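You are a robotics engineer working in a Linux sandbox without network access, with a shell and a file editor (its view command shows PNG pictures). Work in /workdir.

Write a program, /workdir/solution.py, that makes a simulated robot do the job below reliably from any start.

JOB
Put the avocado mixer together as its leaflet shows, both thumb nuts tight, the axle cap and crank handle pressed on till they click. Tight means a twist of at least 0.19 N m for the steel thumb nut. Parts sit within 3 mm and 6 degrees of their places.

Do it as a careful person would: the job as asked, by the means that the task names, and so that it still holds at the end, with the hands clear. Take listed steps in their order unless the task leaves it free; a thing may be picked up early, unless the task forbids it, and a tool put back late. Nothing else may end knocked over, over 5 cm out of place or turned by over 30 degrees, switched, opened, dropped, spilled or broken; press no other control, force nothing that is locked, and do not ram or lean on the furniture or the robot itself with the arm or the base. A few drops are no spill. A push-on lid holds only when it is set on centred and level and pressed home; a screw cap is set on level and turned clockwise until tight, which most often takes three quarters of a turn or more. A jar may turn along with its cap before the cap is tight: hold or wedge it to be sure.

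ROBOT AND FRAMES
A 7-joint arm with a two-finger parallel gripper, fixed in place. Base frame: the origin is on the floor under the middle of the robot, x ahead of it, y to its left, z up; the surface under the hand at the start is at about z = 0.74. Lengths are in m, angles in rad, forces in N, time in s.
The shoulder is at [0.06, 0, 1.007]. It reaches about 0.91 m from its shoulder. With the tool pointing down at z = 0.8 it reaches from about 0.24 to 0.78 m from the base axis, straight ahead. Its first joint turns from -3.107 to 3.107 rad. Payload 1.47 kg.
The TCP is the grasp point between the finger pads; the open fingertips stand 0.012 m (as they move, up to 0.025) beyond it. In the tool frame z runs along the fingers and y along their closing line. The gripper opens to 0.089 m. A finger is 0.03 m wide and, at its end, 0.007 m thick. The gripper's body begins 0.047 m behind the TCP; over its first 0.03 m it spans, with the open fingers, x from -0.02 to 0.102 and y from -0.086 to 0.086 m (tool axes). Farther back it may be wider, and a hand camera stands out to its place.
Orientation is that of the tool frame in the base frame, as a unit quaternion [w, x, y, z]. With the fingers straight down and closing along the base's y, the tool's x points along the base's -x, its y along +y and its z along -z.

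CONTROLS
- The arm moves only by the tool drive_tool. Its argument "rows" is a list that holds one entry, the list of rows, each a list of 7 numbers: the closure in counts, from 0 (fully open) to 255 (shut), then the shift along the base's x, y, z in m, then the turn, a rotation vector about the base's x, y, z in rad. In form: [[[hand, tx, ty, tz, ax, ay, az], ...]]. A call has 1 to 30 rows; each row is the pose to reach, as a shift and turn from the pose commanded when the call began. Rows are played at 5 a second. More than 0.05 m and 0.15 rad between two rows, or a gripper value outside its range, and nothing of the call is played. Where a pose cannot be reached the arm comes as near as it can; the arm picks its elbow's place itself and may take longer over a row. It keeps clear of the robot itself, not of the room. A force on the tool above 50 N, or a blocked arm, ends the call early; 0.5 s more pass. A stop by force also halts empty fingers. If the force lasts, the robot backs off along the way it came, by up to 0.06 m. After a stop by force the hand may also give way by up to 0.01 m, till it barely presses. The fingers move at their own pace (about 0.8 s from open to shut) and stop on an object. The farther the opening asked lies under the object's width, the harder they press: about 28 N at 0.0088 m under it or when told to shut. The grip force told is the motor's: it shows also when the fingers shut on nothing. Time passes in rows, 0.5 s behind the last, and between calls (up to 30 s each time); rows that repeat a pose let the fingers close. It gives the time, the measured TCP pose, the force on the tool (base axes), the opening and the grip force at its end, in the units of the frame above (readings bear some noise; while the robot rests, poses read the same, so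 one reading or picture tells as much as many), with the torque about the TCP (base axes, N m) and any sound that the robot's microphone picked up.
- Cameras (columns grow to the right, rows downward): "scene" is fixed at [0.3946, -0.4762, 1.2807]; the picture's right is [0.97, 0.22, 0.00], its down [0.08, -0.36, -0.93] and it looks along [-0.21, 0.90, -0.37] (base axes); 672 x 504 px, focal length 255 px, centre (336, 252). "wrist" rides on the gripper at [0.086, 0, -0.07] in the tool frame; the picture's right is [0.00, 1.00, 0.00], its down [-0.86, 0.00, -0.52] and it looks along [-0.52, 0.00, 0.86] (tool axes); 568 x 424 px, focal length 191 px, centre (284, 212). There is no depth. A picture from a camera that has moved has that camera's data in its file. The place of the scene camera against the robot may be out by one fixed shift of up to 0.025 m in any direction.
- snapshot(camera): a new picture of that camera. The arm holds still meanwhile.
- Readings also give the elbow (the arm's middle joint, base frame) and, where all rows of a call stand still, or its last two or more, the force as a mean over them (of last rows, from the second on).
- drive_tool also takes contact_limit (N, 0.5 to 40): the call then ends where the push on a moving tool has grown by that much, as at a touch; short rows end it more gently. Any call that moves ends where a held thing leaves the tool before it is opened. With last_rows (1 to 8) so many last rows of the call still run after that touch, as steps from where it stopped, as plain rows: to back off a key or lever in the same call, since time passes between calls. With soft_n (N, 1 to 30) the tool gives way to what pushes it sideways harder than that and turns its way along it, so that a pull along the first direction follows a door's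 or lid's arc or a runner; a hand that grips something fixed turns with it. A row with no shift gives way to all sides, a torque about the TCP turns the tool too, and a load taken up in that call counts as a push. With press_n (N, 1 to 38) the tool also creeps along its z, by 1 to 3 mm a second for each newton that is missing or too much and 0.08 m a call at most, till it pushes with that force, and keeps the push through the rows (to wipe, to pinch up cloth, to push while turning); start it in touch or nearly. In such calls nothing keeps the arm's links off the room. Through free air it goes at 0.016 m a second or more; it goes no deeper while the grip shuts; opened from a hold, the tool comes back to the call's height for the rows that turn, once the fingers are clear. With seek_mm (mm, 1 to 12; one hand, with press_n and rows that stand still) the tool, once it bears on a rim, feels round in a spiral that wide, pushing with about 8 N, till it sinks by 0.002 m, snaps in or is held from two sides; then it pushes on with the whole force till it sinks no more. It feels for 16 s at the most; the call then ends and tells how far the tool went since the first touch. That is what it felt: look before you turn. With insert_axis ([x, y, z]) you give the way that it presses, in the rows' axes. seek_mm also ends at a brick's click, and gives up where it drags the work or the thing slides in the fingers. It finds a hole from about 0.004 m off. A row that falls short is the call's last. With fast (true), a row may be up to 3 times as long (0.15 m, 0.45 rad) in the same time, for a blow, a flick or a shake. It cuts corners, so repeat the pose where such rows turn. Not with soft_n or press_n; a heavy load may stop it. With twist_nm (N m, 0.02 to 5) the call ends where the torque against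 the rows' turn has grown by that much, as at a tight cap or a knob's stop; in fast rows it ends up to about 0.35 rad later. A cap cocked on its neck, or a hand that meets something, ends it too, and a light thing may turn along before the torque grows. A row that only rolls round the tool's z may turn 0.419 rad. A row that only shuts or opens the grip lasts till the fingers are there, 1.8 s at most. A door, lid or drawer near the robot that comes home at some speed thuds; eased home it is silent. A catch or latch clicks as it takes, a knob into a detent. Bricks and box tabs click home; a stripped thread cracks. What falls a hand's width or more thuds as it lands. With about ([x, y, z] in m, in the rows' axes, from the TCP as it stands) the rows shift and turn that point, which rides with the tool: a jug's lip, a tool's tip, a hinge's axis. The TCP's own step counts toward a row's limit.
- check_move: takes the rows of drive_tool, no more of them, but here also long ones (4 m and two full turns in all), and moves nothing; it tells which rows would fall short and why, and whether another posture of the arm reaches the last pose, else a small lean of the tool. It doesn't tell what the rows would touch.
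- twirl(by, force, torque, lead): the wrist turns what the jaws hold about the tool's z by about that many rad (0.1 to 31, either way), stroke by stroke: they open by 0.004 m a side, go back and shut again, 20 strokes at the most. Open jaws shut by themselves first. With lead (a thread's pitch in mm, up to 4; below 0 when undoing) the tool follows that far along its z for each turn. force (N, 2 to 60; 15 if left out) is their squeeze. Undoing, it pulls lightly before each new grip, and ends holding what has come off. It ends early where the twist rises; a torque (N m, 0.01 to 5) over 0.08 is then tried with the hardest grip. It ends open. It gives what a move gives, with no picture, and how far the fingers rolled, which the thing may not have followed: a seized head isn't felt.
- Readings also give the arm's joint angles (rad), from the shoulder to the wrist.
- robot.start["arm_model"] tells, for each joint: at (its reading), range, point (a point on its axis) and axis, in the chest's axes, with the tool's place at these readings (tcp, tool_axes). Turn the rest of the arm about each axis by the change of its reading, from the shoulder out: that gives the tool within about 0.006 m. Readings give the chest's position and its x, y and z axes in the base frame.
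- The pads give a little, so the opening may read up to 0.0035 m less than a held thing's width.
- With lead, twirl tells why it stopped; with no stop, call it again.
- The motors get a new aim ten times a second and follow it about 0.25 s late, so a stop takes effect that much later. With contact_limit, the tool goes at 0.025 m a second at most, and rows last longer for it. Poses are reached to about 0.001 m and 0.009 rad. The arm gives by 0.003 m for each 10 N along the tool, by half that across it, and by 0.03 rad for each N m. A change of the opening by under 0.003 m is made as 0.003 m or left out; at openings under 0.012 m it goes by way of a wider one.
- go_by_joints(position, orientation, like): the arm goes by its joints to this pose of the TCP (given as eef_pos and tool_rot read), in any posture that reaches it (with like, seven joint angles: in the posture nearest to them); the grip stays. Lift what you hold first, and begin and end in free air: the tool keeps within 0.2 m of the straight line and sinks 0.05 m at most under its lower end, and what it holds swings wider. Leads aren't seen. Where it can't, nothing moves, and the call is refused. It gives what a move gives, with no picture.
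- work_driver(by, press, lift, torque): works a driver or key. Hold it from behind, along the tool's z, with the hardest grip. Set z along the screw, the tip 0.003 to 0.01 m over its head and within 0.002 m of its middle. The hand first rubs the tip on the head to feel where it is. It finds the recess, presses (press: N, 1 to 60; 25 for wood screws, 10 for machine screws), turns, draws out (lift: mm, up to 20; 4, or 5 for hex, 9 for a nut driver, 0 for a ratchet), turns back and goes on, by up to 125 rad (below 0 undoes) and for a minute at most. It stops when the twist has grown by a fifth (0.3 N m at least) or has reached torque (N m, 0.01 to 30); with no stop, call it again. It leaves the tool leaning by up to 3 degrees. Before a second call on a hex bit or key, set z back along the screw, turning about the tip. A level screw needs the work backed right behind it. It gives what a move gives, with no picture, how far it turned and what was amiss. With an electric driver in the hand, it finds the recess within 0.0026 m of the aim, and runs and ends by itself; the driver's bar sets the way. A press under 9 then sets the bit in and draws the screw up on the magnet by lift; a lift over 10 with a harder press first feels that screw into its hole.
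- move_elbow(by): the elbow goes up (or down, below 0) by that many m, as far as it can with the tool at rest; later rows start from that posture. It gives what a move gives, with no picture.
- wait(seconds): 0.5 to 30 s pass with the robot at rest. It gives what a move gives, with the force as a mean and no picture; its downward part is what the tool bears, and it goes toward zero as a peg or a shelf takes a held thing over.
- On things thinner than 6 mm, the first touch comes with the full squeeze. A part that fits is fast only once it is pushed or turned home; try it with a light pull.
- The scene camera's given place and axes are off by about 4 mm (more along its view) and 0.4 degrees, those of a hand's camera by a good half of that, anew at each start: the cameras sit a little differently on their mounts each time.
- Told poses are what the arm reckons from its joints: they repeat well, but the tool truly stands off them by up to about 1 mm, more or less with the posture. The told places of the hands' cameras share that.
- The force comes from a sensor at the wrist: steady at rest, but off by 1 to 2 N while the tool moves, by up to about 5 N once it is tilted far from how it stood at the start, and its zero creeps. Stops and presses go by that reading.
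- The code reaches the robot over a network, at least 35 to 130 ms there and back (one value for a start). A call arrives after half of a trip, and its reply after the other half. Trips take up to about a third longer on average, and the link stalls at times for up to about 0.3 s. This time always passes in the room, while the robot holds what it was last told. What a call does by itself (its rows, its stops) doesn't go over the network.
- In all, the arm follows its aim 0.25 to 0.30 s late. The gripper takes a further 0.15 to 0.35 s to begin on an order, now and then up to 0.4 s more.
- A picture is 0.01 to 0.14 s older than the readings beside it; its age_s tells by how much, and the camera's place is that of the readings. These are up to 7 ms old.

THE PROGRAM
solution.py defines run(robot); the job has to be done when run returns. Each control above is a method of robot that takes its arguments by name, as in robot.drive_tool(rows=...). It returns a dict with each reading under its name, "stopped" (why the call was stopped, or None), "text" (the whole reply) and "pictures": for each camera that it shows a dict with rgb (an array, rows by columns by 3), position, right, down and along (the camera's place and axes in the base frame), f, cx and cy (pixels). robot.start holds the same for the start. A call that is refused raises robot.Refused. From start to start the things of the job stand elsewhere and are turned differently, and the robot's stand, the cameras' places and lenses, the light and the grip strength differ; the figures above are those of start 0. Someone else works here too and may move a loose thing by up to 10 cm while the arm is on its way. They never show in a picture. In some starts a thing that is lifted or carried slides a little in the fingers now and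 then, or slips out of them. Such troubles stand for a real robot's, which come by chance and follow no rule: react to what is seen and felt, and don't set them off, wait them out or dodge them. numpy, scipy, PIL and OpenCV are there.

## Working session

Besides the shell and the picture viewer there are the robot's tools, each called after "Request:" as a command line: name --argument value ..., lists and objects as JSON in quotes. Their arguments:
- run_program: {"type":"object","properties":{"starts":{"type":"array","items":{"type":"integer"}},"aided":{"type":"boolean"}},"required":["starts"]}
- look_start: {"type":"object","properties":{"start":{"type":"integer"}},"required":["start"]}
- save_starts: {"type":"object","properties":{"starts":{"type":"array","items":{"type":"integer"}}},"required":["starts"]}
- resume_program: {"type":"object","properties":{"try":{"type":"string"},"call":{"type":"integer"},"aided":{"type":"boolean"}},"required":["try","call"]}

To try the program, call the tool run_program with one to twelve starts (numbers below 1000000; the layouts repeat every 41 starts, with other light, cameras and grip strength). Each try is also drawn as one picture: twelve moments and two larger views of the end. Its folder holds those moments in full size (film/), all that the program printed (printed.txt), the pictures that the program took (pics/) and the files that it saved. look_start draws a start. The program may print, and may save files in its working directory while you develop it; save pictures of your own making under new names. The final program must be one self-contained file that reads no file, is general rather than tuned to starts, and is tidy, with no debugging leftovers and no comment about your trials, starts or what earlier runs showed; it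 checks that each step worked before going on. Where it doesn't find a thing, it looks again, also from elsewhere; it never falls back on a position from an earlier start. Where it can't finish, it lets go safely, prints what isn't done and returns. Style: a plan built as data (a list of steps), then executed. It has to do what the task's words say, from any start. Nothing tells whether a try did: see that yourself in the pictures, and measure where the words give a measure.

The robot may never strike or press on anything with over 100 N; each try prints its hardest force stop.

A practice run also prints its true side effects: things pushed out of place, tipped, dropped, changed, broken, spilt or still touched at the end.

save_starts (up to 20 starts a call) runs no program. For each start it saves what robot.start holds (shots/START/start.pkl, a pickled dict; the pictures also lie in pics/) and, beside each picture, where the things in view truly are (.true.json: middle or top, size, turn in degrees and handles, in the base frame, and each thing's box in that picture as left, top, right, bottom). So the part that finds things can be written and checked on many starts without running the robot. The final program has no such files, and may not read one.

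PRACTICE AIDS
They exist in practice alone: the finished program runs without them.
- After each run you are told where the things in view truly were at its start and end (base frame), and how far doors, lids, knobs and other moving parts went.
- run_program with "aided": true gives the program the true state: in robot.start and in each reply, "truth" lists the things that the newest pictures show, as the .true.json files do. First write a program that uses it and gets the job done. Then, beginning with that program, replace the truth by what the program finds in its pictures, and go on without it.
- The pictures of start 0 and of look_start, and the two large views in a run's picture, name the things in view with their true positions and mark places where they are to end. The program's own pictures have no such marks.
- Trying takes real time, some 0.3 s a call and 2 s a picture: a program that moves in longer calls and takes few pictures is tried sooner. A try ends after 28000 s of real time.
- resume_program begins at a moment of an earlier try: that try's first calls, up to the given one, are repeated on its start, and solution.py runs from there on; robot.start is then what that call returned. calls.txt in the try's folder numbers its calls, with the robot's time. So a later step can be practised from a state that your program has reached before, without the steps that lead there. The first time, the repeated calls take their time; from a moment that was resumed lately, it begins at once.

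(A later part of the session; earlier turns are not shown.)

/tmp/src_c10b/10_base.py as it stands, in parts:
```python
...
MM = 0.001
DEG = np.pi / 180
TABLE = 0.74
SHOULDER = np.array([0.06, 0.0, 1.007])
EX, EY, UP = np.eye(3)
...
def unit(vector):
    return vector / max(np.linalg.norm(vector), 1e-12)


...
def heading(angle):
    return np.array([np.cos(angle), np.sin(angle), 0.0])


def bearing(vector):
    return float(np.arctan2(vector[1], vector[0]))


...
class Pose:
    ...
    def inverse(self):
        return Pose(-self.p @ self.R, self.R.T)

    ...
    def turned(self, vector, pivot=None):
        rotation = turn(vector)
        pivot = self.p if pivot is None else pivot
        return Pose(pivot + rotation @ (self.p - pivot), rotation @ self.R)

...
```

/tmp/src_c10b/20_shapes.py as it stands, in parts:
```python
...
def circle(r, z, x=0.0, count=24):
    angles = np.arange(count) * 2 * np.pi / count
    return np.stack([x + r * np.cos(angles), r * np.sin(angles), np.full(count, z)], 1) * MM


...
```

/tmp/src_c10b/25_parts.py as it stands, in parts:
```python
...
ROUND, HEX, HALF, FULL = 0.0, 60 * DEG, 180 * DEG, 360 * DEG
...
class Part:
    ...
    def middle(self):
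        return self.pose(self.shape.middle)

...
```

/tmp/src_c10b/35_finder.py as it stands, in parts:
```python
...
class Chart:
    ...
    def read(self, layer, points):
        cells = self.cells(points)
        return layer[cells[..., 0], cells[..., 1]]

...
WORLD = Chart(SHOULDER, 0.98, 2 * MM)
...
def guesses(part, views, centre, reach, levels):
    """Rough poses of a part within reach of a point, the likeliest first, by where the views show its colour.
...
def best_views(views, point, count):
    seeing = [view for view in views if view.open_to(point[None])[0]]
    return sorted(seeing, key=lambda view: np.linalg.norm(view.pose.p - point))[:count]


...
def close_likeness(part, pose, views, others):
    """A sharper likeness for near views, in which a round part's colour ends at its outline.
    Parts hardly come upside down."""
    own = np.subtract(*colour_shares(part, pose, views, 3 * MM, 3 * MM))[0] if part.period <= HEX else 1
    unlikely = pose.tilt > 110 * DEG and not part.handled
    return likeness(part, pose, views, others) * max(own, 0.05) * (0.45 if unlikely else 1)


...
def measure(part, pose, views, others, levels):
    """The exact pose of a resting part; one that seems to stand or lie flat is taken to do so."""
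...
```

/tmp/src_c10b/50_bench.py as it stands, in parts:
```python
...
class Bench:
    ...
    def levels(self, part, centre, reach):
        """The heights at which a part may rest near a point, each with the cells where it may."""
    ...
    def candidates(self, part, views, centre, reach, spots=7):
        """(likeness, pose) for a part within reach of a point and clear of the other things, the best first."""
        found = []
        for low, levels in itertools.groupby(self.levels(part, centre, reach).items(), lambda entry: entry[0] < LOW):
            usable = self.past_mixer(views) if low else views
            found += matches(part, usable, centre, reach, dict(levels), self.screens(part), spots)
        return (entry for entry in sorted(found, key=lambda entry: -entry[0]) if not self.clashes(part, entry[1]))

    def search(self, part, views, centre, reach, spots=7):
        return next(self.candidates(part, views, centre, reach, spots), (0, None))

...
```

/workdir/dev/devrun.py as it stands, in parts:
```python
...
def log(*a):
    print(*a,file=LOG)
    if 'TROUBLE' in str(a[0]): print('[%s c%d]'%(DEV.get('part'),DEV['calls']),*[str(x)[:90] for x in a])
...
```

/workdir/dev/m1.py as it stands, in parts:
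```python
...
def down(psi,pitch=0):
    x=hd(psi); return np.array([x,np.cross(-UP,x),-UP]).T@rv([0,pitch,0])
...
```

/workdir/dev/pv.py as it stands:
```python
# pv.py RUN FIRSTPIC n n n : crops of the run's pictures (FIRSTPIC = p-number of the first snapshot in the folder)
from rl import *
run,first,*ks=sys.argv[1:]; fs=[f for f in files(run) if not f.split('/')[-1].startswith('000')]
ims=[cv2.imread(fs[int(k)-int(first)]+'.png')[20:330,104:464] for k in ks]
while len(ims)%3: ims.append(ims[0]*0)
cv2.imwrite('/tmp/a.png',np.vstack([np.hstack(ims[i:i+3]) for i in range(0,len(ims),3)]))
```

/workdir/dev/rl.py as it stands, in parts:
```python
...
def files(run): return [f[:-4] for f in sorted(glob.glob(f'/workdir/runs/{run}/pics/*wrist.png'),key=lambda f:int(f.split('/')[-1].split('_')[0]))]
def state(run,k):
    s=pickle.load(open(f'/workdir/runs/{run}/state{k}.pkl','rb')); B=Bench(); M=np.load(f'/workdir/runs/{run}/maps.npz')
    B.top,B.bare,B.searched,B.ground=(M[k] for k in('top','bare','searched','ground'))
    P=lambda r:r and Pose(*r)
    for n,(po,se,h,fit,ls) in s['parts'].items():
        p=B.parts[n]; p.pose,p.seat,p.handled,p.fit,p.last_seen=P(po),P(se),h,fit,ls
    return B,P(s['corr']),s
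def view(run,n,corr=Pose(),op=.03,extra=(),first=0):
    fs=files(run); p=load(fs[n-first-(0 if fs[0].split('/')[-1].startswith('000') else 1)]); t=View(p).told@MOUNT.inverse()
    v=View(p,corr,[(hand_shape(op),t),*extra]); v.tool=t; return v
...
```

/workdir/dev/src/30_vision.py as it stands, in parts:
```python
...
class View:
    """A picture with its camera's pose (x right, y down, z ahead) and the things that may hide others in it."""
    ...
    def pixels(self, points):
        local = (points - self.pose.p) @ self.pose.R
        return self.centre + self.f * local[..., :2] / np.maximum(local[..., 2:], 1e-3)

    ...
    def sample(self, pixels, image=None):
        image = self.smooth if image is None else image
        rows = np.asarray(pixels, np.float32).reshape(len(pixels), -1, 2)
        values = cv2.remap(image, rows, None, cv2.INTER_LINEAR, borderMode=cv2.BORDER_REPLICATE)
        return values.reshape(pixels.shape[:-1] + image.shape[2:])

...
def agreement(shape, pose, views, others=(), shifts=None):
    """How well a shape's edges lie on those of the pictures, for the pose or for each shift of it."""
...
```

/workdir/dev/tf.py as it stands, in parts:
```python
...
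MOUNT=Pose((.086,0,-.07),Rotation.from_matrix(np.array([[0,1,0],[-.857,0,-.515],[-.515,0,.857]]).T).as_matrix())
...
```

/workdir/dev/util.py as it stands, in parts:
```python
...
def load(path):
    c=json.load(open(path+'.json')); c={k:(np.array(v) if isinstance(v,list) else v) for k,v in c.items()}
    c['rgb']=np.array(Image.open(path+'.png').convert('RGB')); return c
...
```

View /tmp/a.png

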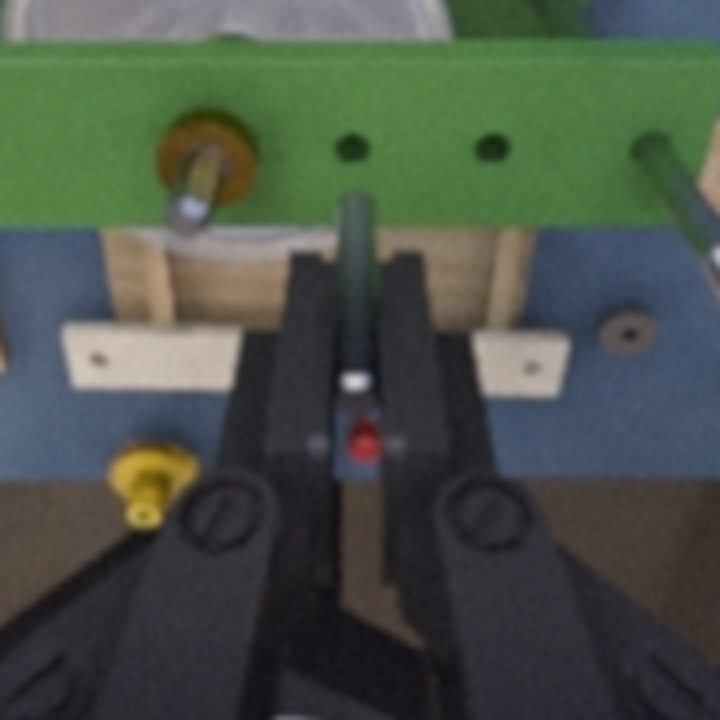

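```bash
cd /workdir/dev; cat > hs.py <<'E'
import glob,re,collections,sys
C=collections.defaultdict(list)
for f in sorted(glob.glob('/workdir/runs/*/log.txt')):
    run=f.split('/')[3]
    if int(run[:3])<24: continue
    L=open(f).read().split('\n'); part=None; pitch=None
    for i,l in enumerate(L):
        if l.startswith('== '): part=re.match(r'== \d+ (.*) call',l)[1].replace('first ','').replace('second ','')
        m=re.search(r'plan .* pitch (-?\d+)',l)
        if m: pitch=int(m[1])
        m=re.match(r'\s+hold (\S+) (\S+) \[(.*?)\] \[(.*?)\]',l)
        if m:
            s=[float(x) for x in m[3].split()]; t=[float(x) for x in m[4].split()]
            e=re.search(r'p(\d+) (?:ERR \[(.*?)\] tilt (\S+))?',L[i+1])
            C[part].append(dict(run=run,kept=float(m[1]),best=float(m[2]),rise=round((s[0]**2+s[2]**2)**.5*(1 if s[2]>0 else -1)),turn=t[1],p=int(e[1]),err=e[2] and [round(float(x)) for x in e[2].split()],tilt=e[3],pitch=pitch,next=[x.split()[1] for x in L[i+2:i+8] if x.startswith('   gap')][:1]))
if __name__=='__main__':
  for n,v in C.items():
    if n=='bowl': continue
    print('##',n,len(v),'kept med %.2f'%sorted(x['kept'] for x in v)[len(v)//2],'slid',' '.join(str(x['rise']) for x in v if x['rise'] and abs(x['turn'])<1))
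    for x in v:
        if abs(x['turn'])>=1: print('  ',x['run'][:3]+x['run'][9:],x['kept'],x['best'],'r',x['rise'],'t',x['turn'],'p',x['pitch'],x['err'] or '',x['tilt'] or '',*x['next'])
E
python hs.py | cut -c1-200
```

```text
## paddle 65 kept med 0.51 slid 8 8
## splash guard 63 kept med 0.63 slid 4 4 -3 3
## gear deck 94 kept med 0.66 slid 3 3 3 3 6
   0281 0.35 0.59 r 0 t 4.5 p 0 [0, 0, 0] 5/4 54.5
## bushing 59 kept med 0.60 slid 
## short axle 60 kept med 0.46 slid -4 3 -5 -3 -3
   04133 0.26 0.38 r 6 t 16.0 p 0 [2, 5, -5] 16/0 3.2
## crank axle 56 kept med 0.41 slid 4 4 5 3 5 4 4 4
## small gear 56 kept med 0.42 slid 3
## double gear 56 kept med 0.42 slid 
## drive gear 55 kept med 0.39 slid 5 4
## sleeve 110 kept med 0.50 slid 3 -3 3
## top plate 55 kept med 0.84 slid 3 4 6
## nut 112 kept med 0.61 slid 
   02411 0.33 0.43 r 0 t 10.0 p 0 [0, -1, 2] 9/7 17.1
   02818 0.45 0.54 r 0 t 8.0 p 0 [139, -140, 27] 8/0 7.3
   0282 0.38 0.52 r 0 t 10.0 p 0 [141, -144, 35] 10/0 11.1
   0284 0.32 0.41 r 6 t 8.0 p 0 [-1, -2, -4] 8/8 8.1
   0384 0.35 0.41 r 0 t 6.0 p 0   13.5
## crank arm 55 kept med 0.53 slid -3
## handle 53 kept med 0.53 slid -4
   02410 0.23 0.32 r 0 t -20.0 p 0   5.1
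   0242 0.25 0.28 r 0 t -20.0 p 0   18.7
   0248 0.28 0.41 r 0 t -13.0 p 0   -2.8
## cap 48 kept med 0.43 slid 5
```

```bash
cd /workdir/dev; python - <<'E'
import json,glob,numpy as np
from scipy.spatial.transform import Rotation
seen={}
for f in sorted(glob.glob('/workdir/runs/0[2-4]*/pics/000_scene.json')):
    s=int(f.split('start')[1].split('/')[0])%41; d=json.load(open(f))
    seen.setdefault(tuple(np.round(d['position'],1)),set()).add(s)
for k,v in seen.items(): print([float(x) for x in k],sorted(v))
E
awk '/^== 15 /,0' ../runs/041_start35/log.txt | head -14 | cut -c1-140; python -c "
import cv2,numpy as np
a=cv2.imread('/workdir/runs/040_start35/film/00_0s.png'); b=cv2.imread('/workdir/runs/040_start35/pics/000_scene.png'); print(a.shape,b.shape)
import glob
c=cv2.imread(sorted(glob.glob('/workdir/runs/040_start35/film/*.png'))[-2])
cv2.imwrite('/tmp/a.png',np.hstack([cv2.resize(c,(672,504)),b]))"
```

```text
[0.4, -0.6, 1.4] [1]
[0.2, 0.6, 1.4] [5, 6, 10, 18, 22]
[0.4, 0.6, 1.4] [2, 5, 7, 9, 16, 26, 30, 38]
[0.2, 0.6, 1.3] [2, 3, 8, 12, 28, 34, 35]
[0.1, 0.6, 1.4] [4, 19, 26]
[0.4, 0.5, 1.4] [8, 13, 21, 25, 32, 37]
[0.4, -0.5, 1.4] [11]
[0.4, -0.5, 1.3] [0, 20]
[0.4, 0.6, 1.3] [14, 16, 18, 23, 24, 31]
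[0.4, 0.5, 1.3] [12, 15, 39]
[0.2, -0.5, 1.4] [17, 28]
[0.2, -0.6, 1.4] [13, 27]
[0.2, -0.5, 1.3] [29]
[0.1, 0.5, 1.3] [1, 33]
[0.2, 0.5, 1.3] [9]
[0.1, -0.6, 1.3] [36]
[0.4, -0.6, 1.3] [40]
== 15 crank arm call 675 t=1142 cpu=76
     >> 679 out of reach, approached as far as the arm can row 1
   search crank arm 0.00
   not at crank arm [0.112 0.493 0.75 ] 0
     >> 684 out of reach, approached as far as the arm can row 1
     >> 687 out of reach, approached as far as the arm can row 1
   located c694 p129 [0.025 0.548 0.76 ] r 0.55 fit 0.36 ERR [225.6 206.9   4.1] tilt 13/19 dyaw -174.9
   plan crank arm 7 inf
   plan crank arm 31 inf
   plan crank arm 31 inf
   plan crank arm 31 inf
   plan crank arm 31 inf
   plan crank arm 31 inf
   plan crank arm 13 inf
(400, 640, 3) (504, 672, 3)
```

View /tmp/a.png

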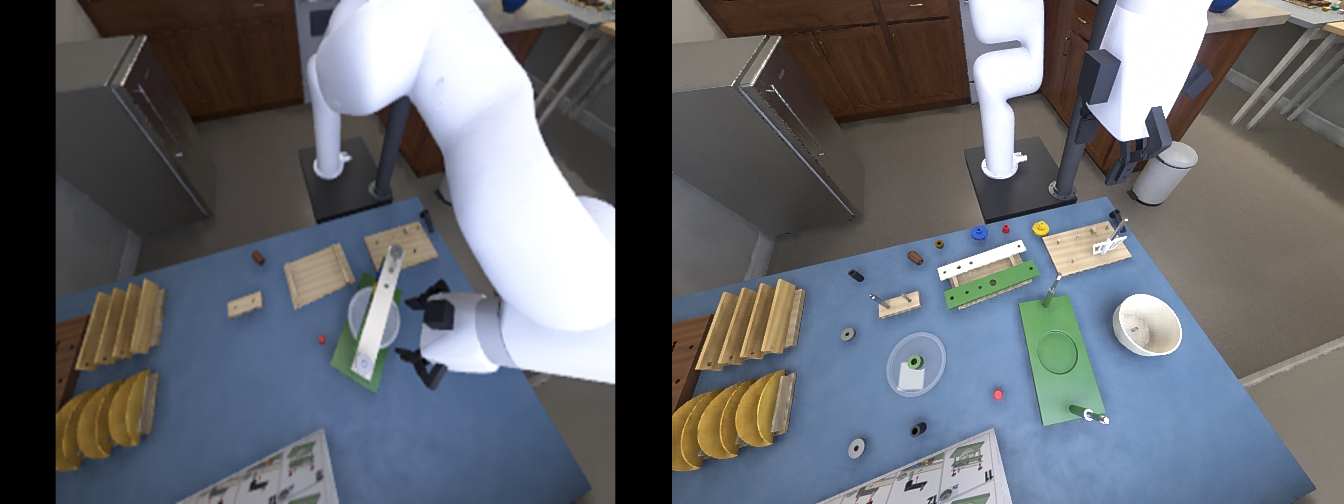

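```bash
cd /workdir/dev; head -8 ../runs/041_start35/log.txt | cut -c1-200; cat > q1.py <<'E'
from rl import *
run='041_start35'; B,corr,s=state(run,0); part=B.parts['crank arm']; print(part.pose and part.middle.round(3), s['direction']/DEG)
V=[view(run,n,corr,.0888) for n in range(1,10)]
T=np.array([-.201,.341,.755]); print('searched',WORLD.read(B.searched,T),'top',WORLD.read(B.top,T))
ims=[]
for v in best_views(V,T,4):
    u=v.pixels(T[None])[0].round().astype(int); print(u,np.linalg.norm(v.pose.p-T).round(2))
    pad=lambda im:cv2.resize(cv2.copyMakeBorder(im,50,50,50,50,0)[u[1]:u[1]+100,u[0]:u[0]+100],None,fx=3,fy=3)
    ims.append(np.vstack([pad(v.smooth[...,::-1].astype(np.uint8)),pad(np.dstack([v.colours['black']*v.clear]*3))]))
cv2.imwrite('/tmp/a.png',np.hstack(ims))
part.pose=None
for sc,p in itertools.islice(B.candidates(part,V,T,.04),3): print('near %.3f'%sc,p(part.shape.middle).round(3),round(p.tilt/DEG),round(p.yaw/DEG))
print([(round(a,2),p.p[:2].round(2).tolist()) for a,p in guesses(part,V,T,.04,B.levels(part,T,.04))[:3]])
for sc,p in itertools.islice(B.candidates(part,V,SHOULDER+.45*heading(s['direction']),.6),5): print('all %.3f'%sc,p(part.shape.middle).round(3),round(p.tilt/DEG),round(p.yaw/DEG))
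E
python q1.py
```

```text
     >> 11 out of reach, approached as far as the arm can row 1
   holder peg board ('0.103', [-0.075, 0.39]) ('0.011', [-0.075, 0.39]) ('0.006', [-0.025, 0.39])
   holder axle block ('0.055', [0.42, 0.411]) ('0.034', [0.42, 0.411]) ('0.025', [0.429, 0.411])
   search top plate 0.54
calibration [-0.81  0.52  2.59] [ 0.7  5.9 -4.6] missing []
   stand jump 0.5 fit 0.61
pulls 72 [(1, 210), (1, 210), (1, 240), (1, 210), (1, 210), (1, 210)]
   dragged [1.1 7.9 0.2] [0.13, -0.06, 0.06]  w 7.4
[0.112 0.493 0.75 ] 85.60129323075348
searched True top True
[284  96] 0.35
[284  95] 0.35
[384 195] 0.45
[393 250] 0.55
near 0.282 [-0.201  0.341  0.754] 18 87
near 0.207 [-0.2    0.343  0.754] 160 86
near 0.175 [-0.2    0.344  0.762] 2 87
[(0.46, [-0.2, 0.31]), (0.43, [-0.2, 0.32]), (0.42, [-0.2, 0.31])]
all 0.104 [0.314 0.71  0.762] 3 173
all 0.085 [0.318 0.71  0.761] 2 -16
all 0.080 [0.409 0.682 0.761] 0 59
all 0.074 [0.649 0.299 0.75 ] 92 152
all 0.074 [0.662 0.318 0.748] 92 98
```

View /tmp/a.png

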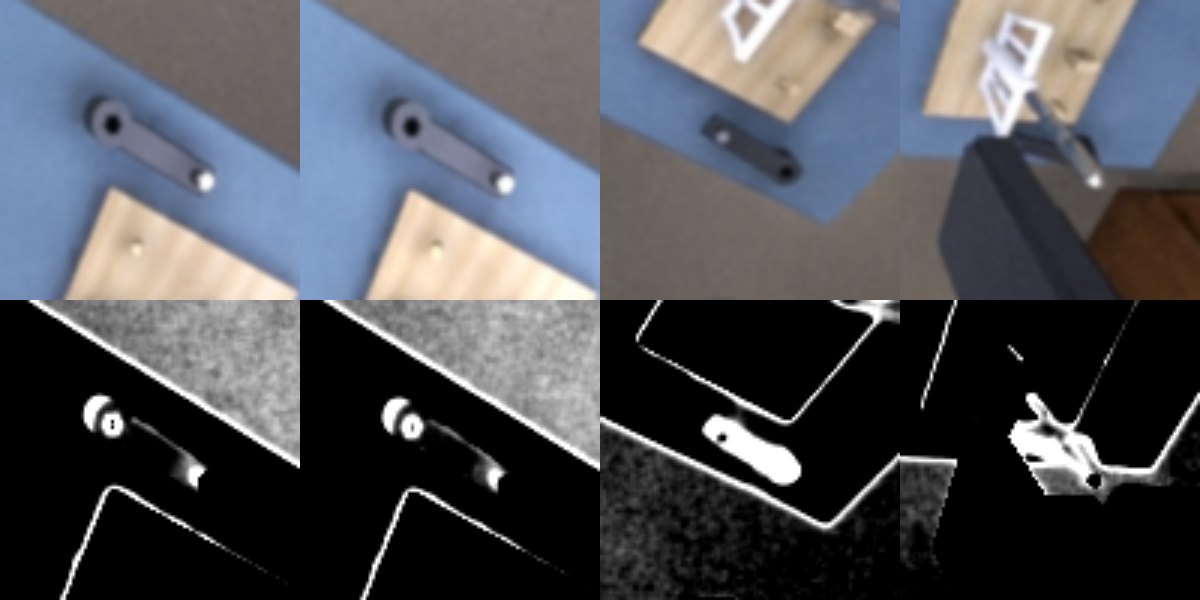

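```bash
cd /workdir/dev
cat > q2.py <<'E'
from rl import *
run='040_start36'; B,corr,s=state('041_start36',9); part=B.parts['drive gear']
fs=[f for f in files(run) if not f.split('/')[-1].startswith('000')]
T=np.array([.544,.068,.762]); hits=[]
for n in range(100,len(fs)+1):
    v=View(load(fs[n-1])); u=v.pixels(T[None])[0].round().astype(int); d=np.linalg.norm(v.pose.p-T)
    if 60<u[0]<508 and 60<u[1]<330 and d<.3 and v.colours['blue'][u[1]-12:u[1]+12,u[0]-12:u[0]+12].mean()>40: hits.append((n,round(d,2)))
print(hits[:30])
ims=[]
for n,d in sorted(hits,key=lambda h:h[1])[:40:10]:
    v=View(load(fs[n-1])); u=v.pixels(T[None])[0].round().astype(int)
    pad=lambda im:cv2.resize(cv2.copyMakeBorder(im,75,75,75,75,0)[u[1]:u[1]+150,u[0]:u[0]+150],None,fx=2,fy=2)
    ims.append(np.vstack([pad(v.smooth[...,::-1].astype(np.uint8)),pad(np.dstack([v.colours['blue']*v.clear]*3))])); print(n)
cv2.imwrite('/tmp/a.png',np.hstack(ims))
E
python q2.py
```

```text
[(123, np.float64(0.19)), (124, np.float64(0.18)), (127, np.float64(0.25)), (128, np.float64(0.19)), (129, np.float64(0.14)), (130, np.float64(0.16)), (131, np.float64(0.14)), (132, np.float64(0.18)), (143, np.float64(0.19)), (144, np.float64(0.14)), (145, np.float64(0.16)), (146, np.float64(0.14)), (147, np.float64(0.19)), (148, np.float64(0.14)), (158, np.float64(0.19)), (159, np.float64(0.14)), (160, np.float64(0.21)), (161, np.float64(0.14)), (162, np.float64(0.26)), (164, np.float64(0.22)), (165, np.float64(0.21)), (166, np.float64(0.15)), (167, np.float64(0.15)), (168, np.float64(0.19)), (169, np.float64(0.14)), (179, np.float64(0.19)), (180, np.float64(0.14)), (181, np.float64(0.16)), (182, np.float64(0.15)), (183, np.float64(0.19))]
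129
195
252
320
```

View /tmp/a.png

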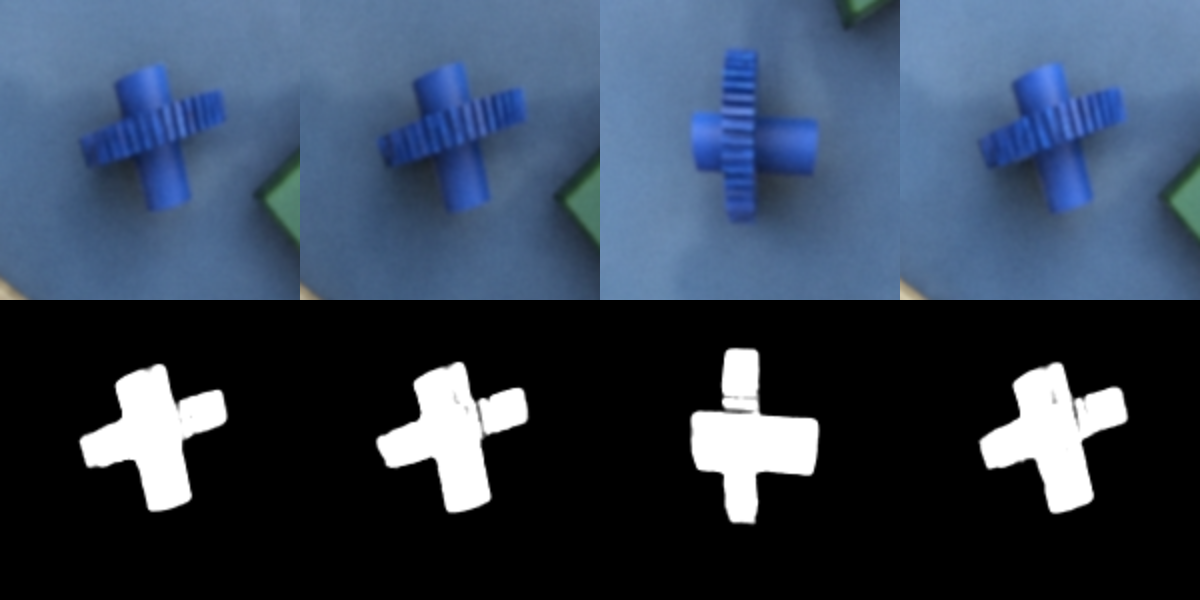

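```bash
cd /workdir/dev; cat > q3.py <<'E'
from rl import *
run='040_start38'
fs=[f for f in files(run) if not f.split('/')[-1].startswith('000')]
T=np.array([.545,.45,.93])
for n in range(50,100):
    v=View(load(fs[n-1])); t=v.told@MOUNT.inverse(); print(n,fs[n-1].split('/')[-1][:-6],t.p.round(2).tolist(),round(180-t.tilt/DEG),end=' | ') if 62<n<92 else 0
E
python q3.py; python pv.py 040_start38 1 70 72 74 76 78 80
```

```text
63 287 [0.43, 0.45, 0.96] 0 | 64 289 [0.45, 0.37, 0.95] 0 | 65 291 [0.56, 0.14, 0.87] 0 | 66 293 [0.49, 0.19, 0.86] 0 | 67 295 [0.58, 0.16, 0.84] 0 | 68 301 [0.49, 0.44, 0.95] 0 | 69 308 [0.48, 0.41, 0.97] 0 | 70 310 [0.4, 0.43, 0.97] 0 | 71 312 [0.58, 0.14, 0.89] 0 | 72 314 [0.55, 0.06, 0.89] 0 | 73 316 [0.6, 0.12, 0.88] 0 | 74 325 [0.54, 0.32, 0.92] 0 | 75 327 [0.54, 0.24, 0.92] 0 | 76 329 [0.57, 0.27, 0.81] 0 | 77 331 [0.5, 0.31, 0.83] 0 | 78 334 [0.58, 0.32, 0.79] 0 | 79 343 [0.6, 0.22, 0.81] 0 | 80 345 [0.53, 0.26, 0.81] 0 | 81 347 [0.61, 0.26, 0.81] 35 | 82 354 [0.53, 0.4, 0.96] 55 | 83 361 [0.5, 0.4, 1.01] 0 | 84 363 [0.42, 0.42, 1.01] 0 | 85 365 [0.22, 0.65, 0.82] 0 | 86 368 [0.28, 0.58, 0.82] 0 | 87 370 [0.25, 0.66, 0.8] 0 | 88 375 [0.47, 0.45, 0.96] 0 | 89 382 [0.44, 0.45, 1.01] 0 | 90 384 [0.46, 0.37, 1.01] 0 | 91 386 [0.23, 0.28, 0.83] 0 | 
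```

View /tmp/a.png

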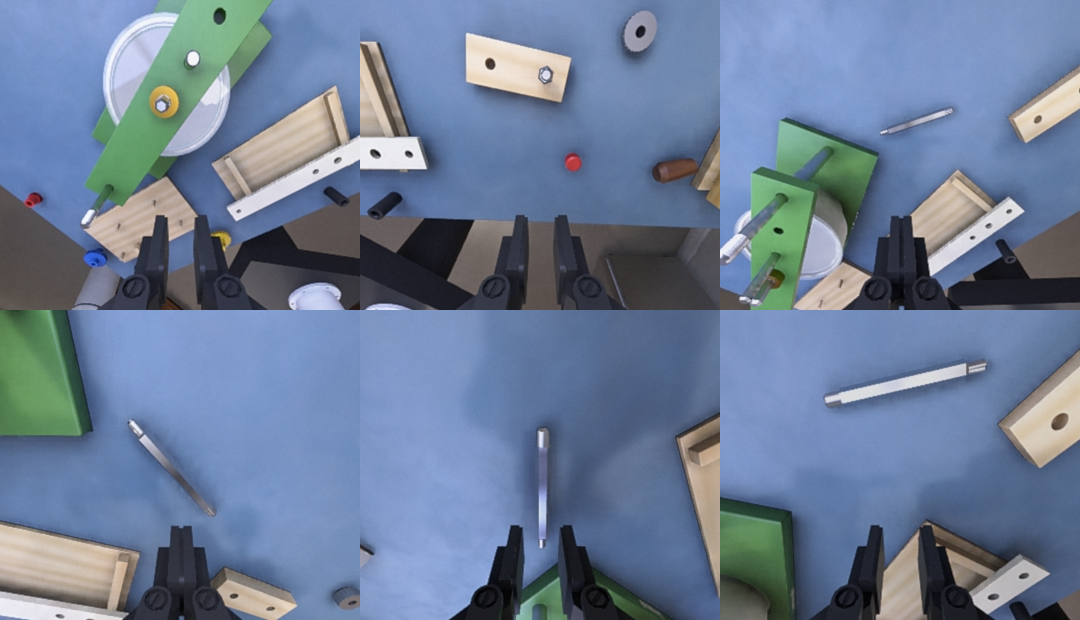

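```bash
cd /workdir/dev; cat > q3.py <<'E'
from rl import *
run='040_start38'; B,corr,s=state('041_start38',6); part=B.parts['crank axle']; part.handled=True
ims=[]
for ns,op,T in (((76,77),.004,(.56,.30,.744)),((79,80),.02,(.58,.25,.744))):
    V=[view(run,n,corr,op) for n in ns]; part.pose=None
    sc,p=B.search(part,V,np.array(T),.08); p=measure(part,p,V,(),[TABLE])
    for q in (p,p.turned(UP*HALF,p(part.shape.middle))):
        q=measure(part,q,V,(),[TABLE]); print(ns,q(part.shape.middle).round(3),round(bearing(q.axis)/DEG),'agree %.3f close %.3f'%(agreement(part.shape,q,V),close_likeness(part,q,V,())))
    v=V[1]; u=v.pixels(p(part.shape.middle)[None])[0].round().astype(int); im=cv2.resize(v.smooth[u[1]-100:u[1]+100,u[0]-100:u[0]+100,::-1].astype(np.uint8),None,fx=2,fy=2)
    cv2.circle(im,((v.pixels(p(UP*.1)[None])[0]-u+100)*2).astype(int).tolist(),4,(0,0,255),-1); ims.append(im)
fs=[f for f in files(run) if not f.split('/')[-1].startswith('000')]
ims.append(cv2.resize(cv2.imread(fs[81]+'.png')[150:350,184:384],None,fx=2,fy=2))
cv2.imwrite('/tmp/a.png',np.hstack([cv2.resize(i,(400,400)) for i in ims]))
E
python q3.py
```

```text
(76, 77) [0.583 0.292 0.744] 104 agree 0.425 close 0.041
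(76, 77) [0.583 0.294 0.744] -75 agree 0.424 close 0.044Traceback (most recent call last):
  File "/workdir/dev/q3.py", line 9, in <module>
    v=V[1]; u=v.pixels(p(part.shape.middle)[None])[0].round().astype(int); im=cv2.resize(v.smooth[u[1]-100:u[1]+100,u[0]-100:u[0]+100,::-1].astype(np.uint8),None,fx=2,fy=2)
                                                                              ~~~~~~~~~~^^^^^^^^^^^^^^^^^^^^^^^^^^^^^^^^^^^^^^^^^^^^^^^^^^^^^^^^^^^^^^^^^^^^^^^^^^^^^^^^^^^^
cv2.error: OpenCV(4.12.0) /io/opencv/modules/imgproc/src/resize.cpp:4208: error: (-215:Assertion failed) !ssize.empty() in function 'resize'
```

View /tmp/a.png

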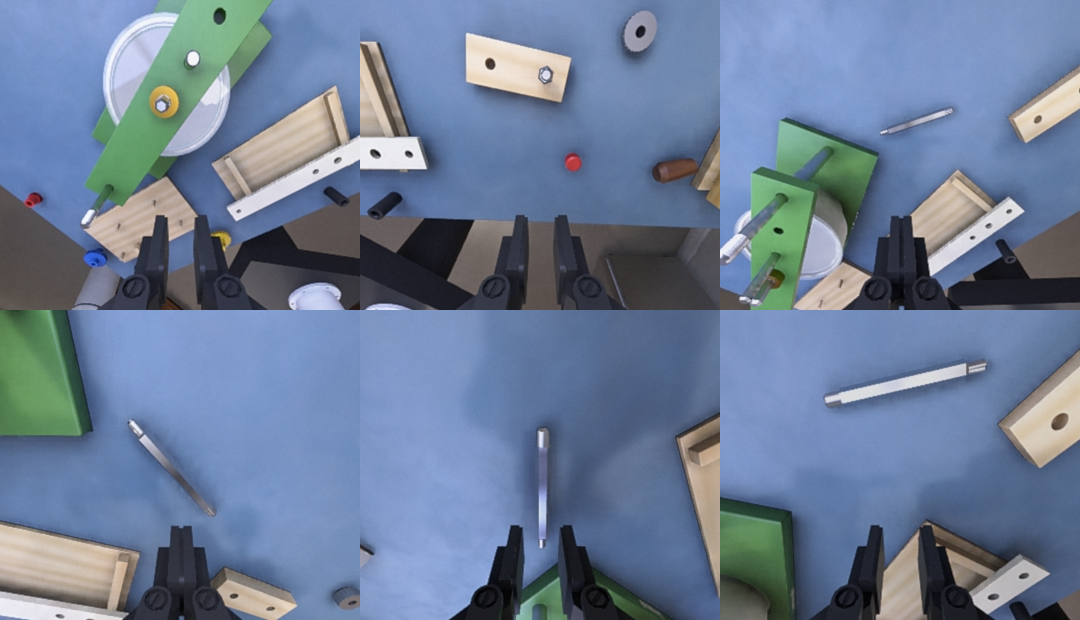

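```bash
cd /workdir/dev; cat > q3.py <<'E'
from rl import *
run='040_start38'; B,corr,s=state('041_start38',6); part=B.parts['crank axle']; part.handled=True
rows=[]; keep=[]
for ns,op,T in (((76,77),.004,(.58,.29,.744)),((79,80),.02,(.58,.25,.744))):
    V=[view(run,n,corr,op) for n in ns]; part.pose=None
    sc,p=B.search(part,V,np.array(T),.08); p=measure(part,p,V,(),[TABLE]); keep.append((V,p)); print(p(part.shape.middle).round(3),round(bearing(p.axis)/DEG),round(sc,2))
    for v in V:
        side=unit(np.cross(p.axis,UP)); g=p.p+np.arange(-10,101,.2)[None,:,None]*MM*p.axis+np.arange(-9,9,.2)[:,None,None]*MM*side
        px=v.pixels(g); rows.append(np.hstack([v.sample(px)[...,::-1].astype(np.uint8),np.dstack([v.sample(px,v.colours['table'])]*3)]))
cv2.imwrite('/tmp/a.png',np.vstack(rows))
E
python q3.py
```

```text
[0.581 0.299 0.744] -75 0.28
[0.613 0.243 0.744] -90 0.31
```

View /tmp/a.png

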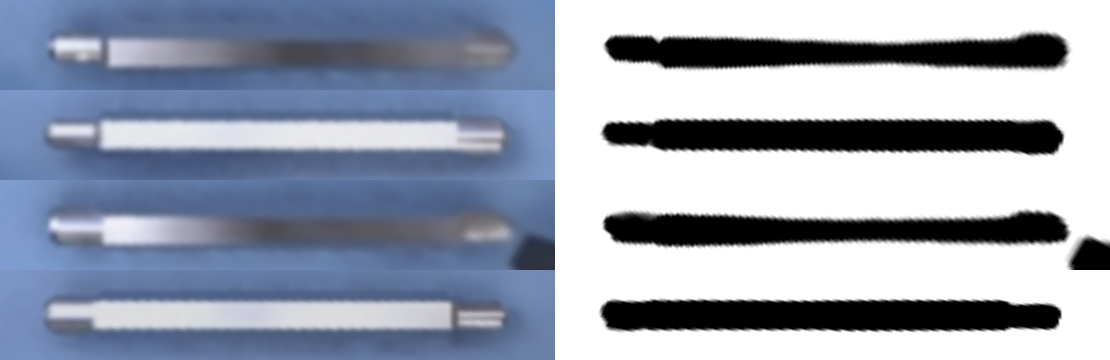

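```bash
cd /workdir/dev
cat > ss.py <<'E'
import glob,re,collections
T=collections.defaultdict(list);F=collections.defaultdict(list);R=collections.defaultdict(list);N=collections.Counter()
for f in sorted(glob.glob('/workdir/runs/*/log.txt')):
    run=f.split('/')[3]
    if int(run[:3])<26: continue
    L=open(f).read().split('\n')
    for i,l in enumerate(L):
        m=re.match(r'\s+search (.*) (\d\.\d+)',l)
        if not m: continue
        n=m[1].replace('first ','').replace('second ',''); sc=float(m[2])
        if 'not at' in L[i+1]:
            R[n].append(sc)
            if L[i+1].endswith(' 0'): N[n]+=1
        elif 'located' in L[i+1]:
            nxt=[x for x in L[i+2:i+25] if 'picked' in x or 'TROUBLE' in x or 'located' in x][:2]
            ok=nxt and 'picked' in nxt[0] and not (len(nxt)>1 and 'did not close' in nxt[1])
            (T if ok else F)[n].append(sc)
for n in T:
    t=sorted(T[n]); print(n,len(t),'low',t[:4],'med',t[len(t)//2],'| unpicked',sorted(F[n])[:7],'| rejected hi',sorted(R[n])[-3:],'first-look misses',N[n])
E
python ss.py | cut -c1-220; sed -n 1,30p t_survey.py | cut -c1-200
```

```text
double gear 47 low [0.28, 0.38, 0.38, 0.39] med 0.46 | unpicked [0.45, 0.46, 0.46, 0.47, 0.47, 0.48, 0.51] | rejected hi [0.0, 0.0] first-look misses 2
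bowl 43 low [0.46, 0.48, 0.49, 0.49] med 0.58 | unpicked [0.61] | rejected hi [0.0, 0.04, 0.09] first-look misses 3
splash guard 47 low [0.38, 0.41, 0.42, 0.42] med 0.5 | unpicked [0.46] | rejected hi [0.0] first-look misses 1
gear deck 44 low [0.41, 0.42, 0.43, 0.43] med 0.5 | unpicked [0.47, 0.48, 0.49, 0.49, 0.5, 0.5, 0.51] | rejected hi [0.04] first-look misses 1
bushing 47 low [0.41, 0.45, 0.47, 0.55] med 0.63 | unpicked [] | rejected hi [] first-look misses 0
small gear 50 low [0.34, 0.39, 0.43, 0.43] med 0.57 | unpicked [] | rejected hi [0.14] first-look misses 1
drive gear 41 low [0.34, 0.35, 0.37, 0.39] med 0.48 | unpicked [] | rejected hi [] first-look misses 0
sleeve 81 low [0.43, 0.44, 0.44, 0.45] med 0.52 | unpicked [] | rejected hi [] first-look misses 0
top plate 43 low [0.53, 0.53, 0.54, 0.54] med 0.6 | unpicked [] | rejected hi [] first-look misses 0
nut 97 low [0.3, 0.3, 0.38, 0.39] med 0.66 | unpicked [0.3, 0.38, 0.63, 0.69, 0.71, 0.71, 0.74] | rejected hi [0.17] first-look misses 0
crank arm 79 low [0.23, 0.25, 0.28, 0.28] med 0.43 | unpicked [0.34] | rejected hi [0.0] first-look misses 1
handle 95 low [0.41, 0.41, 0.42, 0.42] med 0.53 | unpicked [0.55] | rejected hi [0.0] first-look misses 1
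cap 60 low [0.45, 0.49, 0.53, 0.54] med 0.58 | unpicked [] | rejected hi [] first-look misses 0
paddle 2 low [0.35, 0.4] med 0.4 | unpicked [0.42] | rejected hi [0.03] first-look misses 0
short axle 2 low [0.28, 0.32] med 0.32 | unpicked [0.23, 0.24, 0.25, 0.26, 0.26, 0.27, 0.27] | rejected hi [0.2, 0.2, 0.2] first-look misses 0
def run(robot):
    arm=Arm(robot); import pickle
    arm.move(arm.aim.shifted(UP*max(0,1.04-arm.aim.p[2])))
    arm.raise_elbow()
    T={}
    for az,r,roll in [(-12,.45,90),(20,.45,90),(52,.45,90),(84,.45,90),(104,.62,-90),(72,.62,-90),(40,.62,-90),(8,.62,-90)]:
        g=pointing_down(at_height(SHOULDER+r*heading(az*DEG),1.04),(az+roll)*DEG)
        arm.travel(g,1.04); arm.raise_elbow()
        o=robot.snapshot(camera='wrist')
        for t in o['truth']: T[(t['name'],tuple(t['centre']))]=t
        print(arm.reply['joint angles'],((arm.here.p-g.p)*1000).round(1),arm.reply['time_s'])
    pickle.dump(list(T.values()),open('truth.pkl','wb'))
    print(len(T))
```

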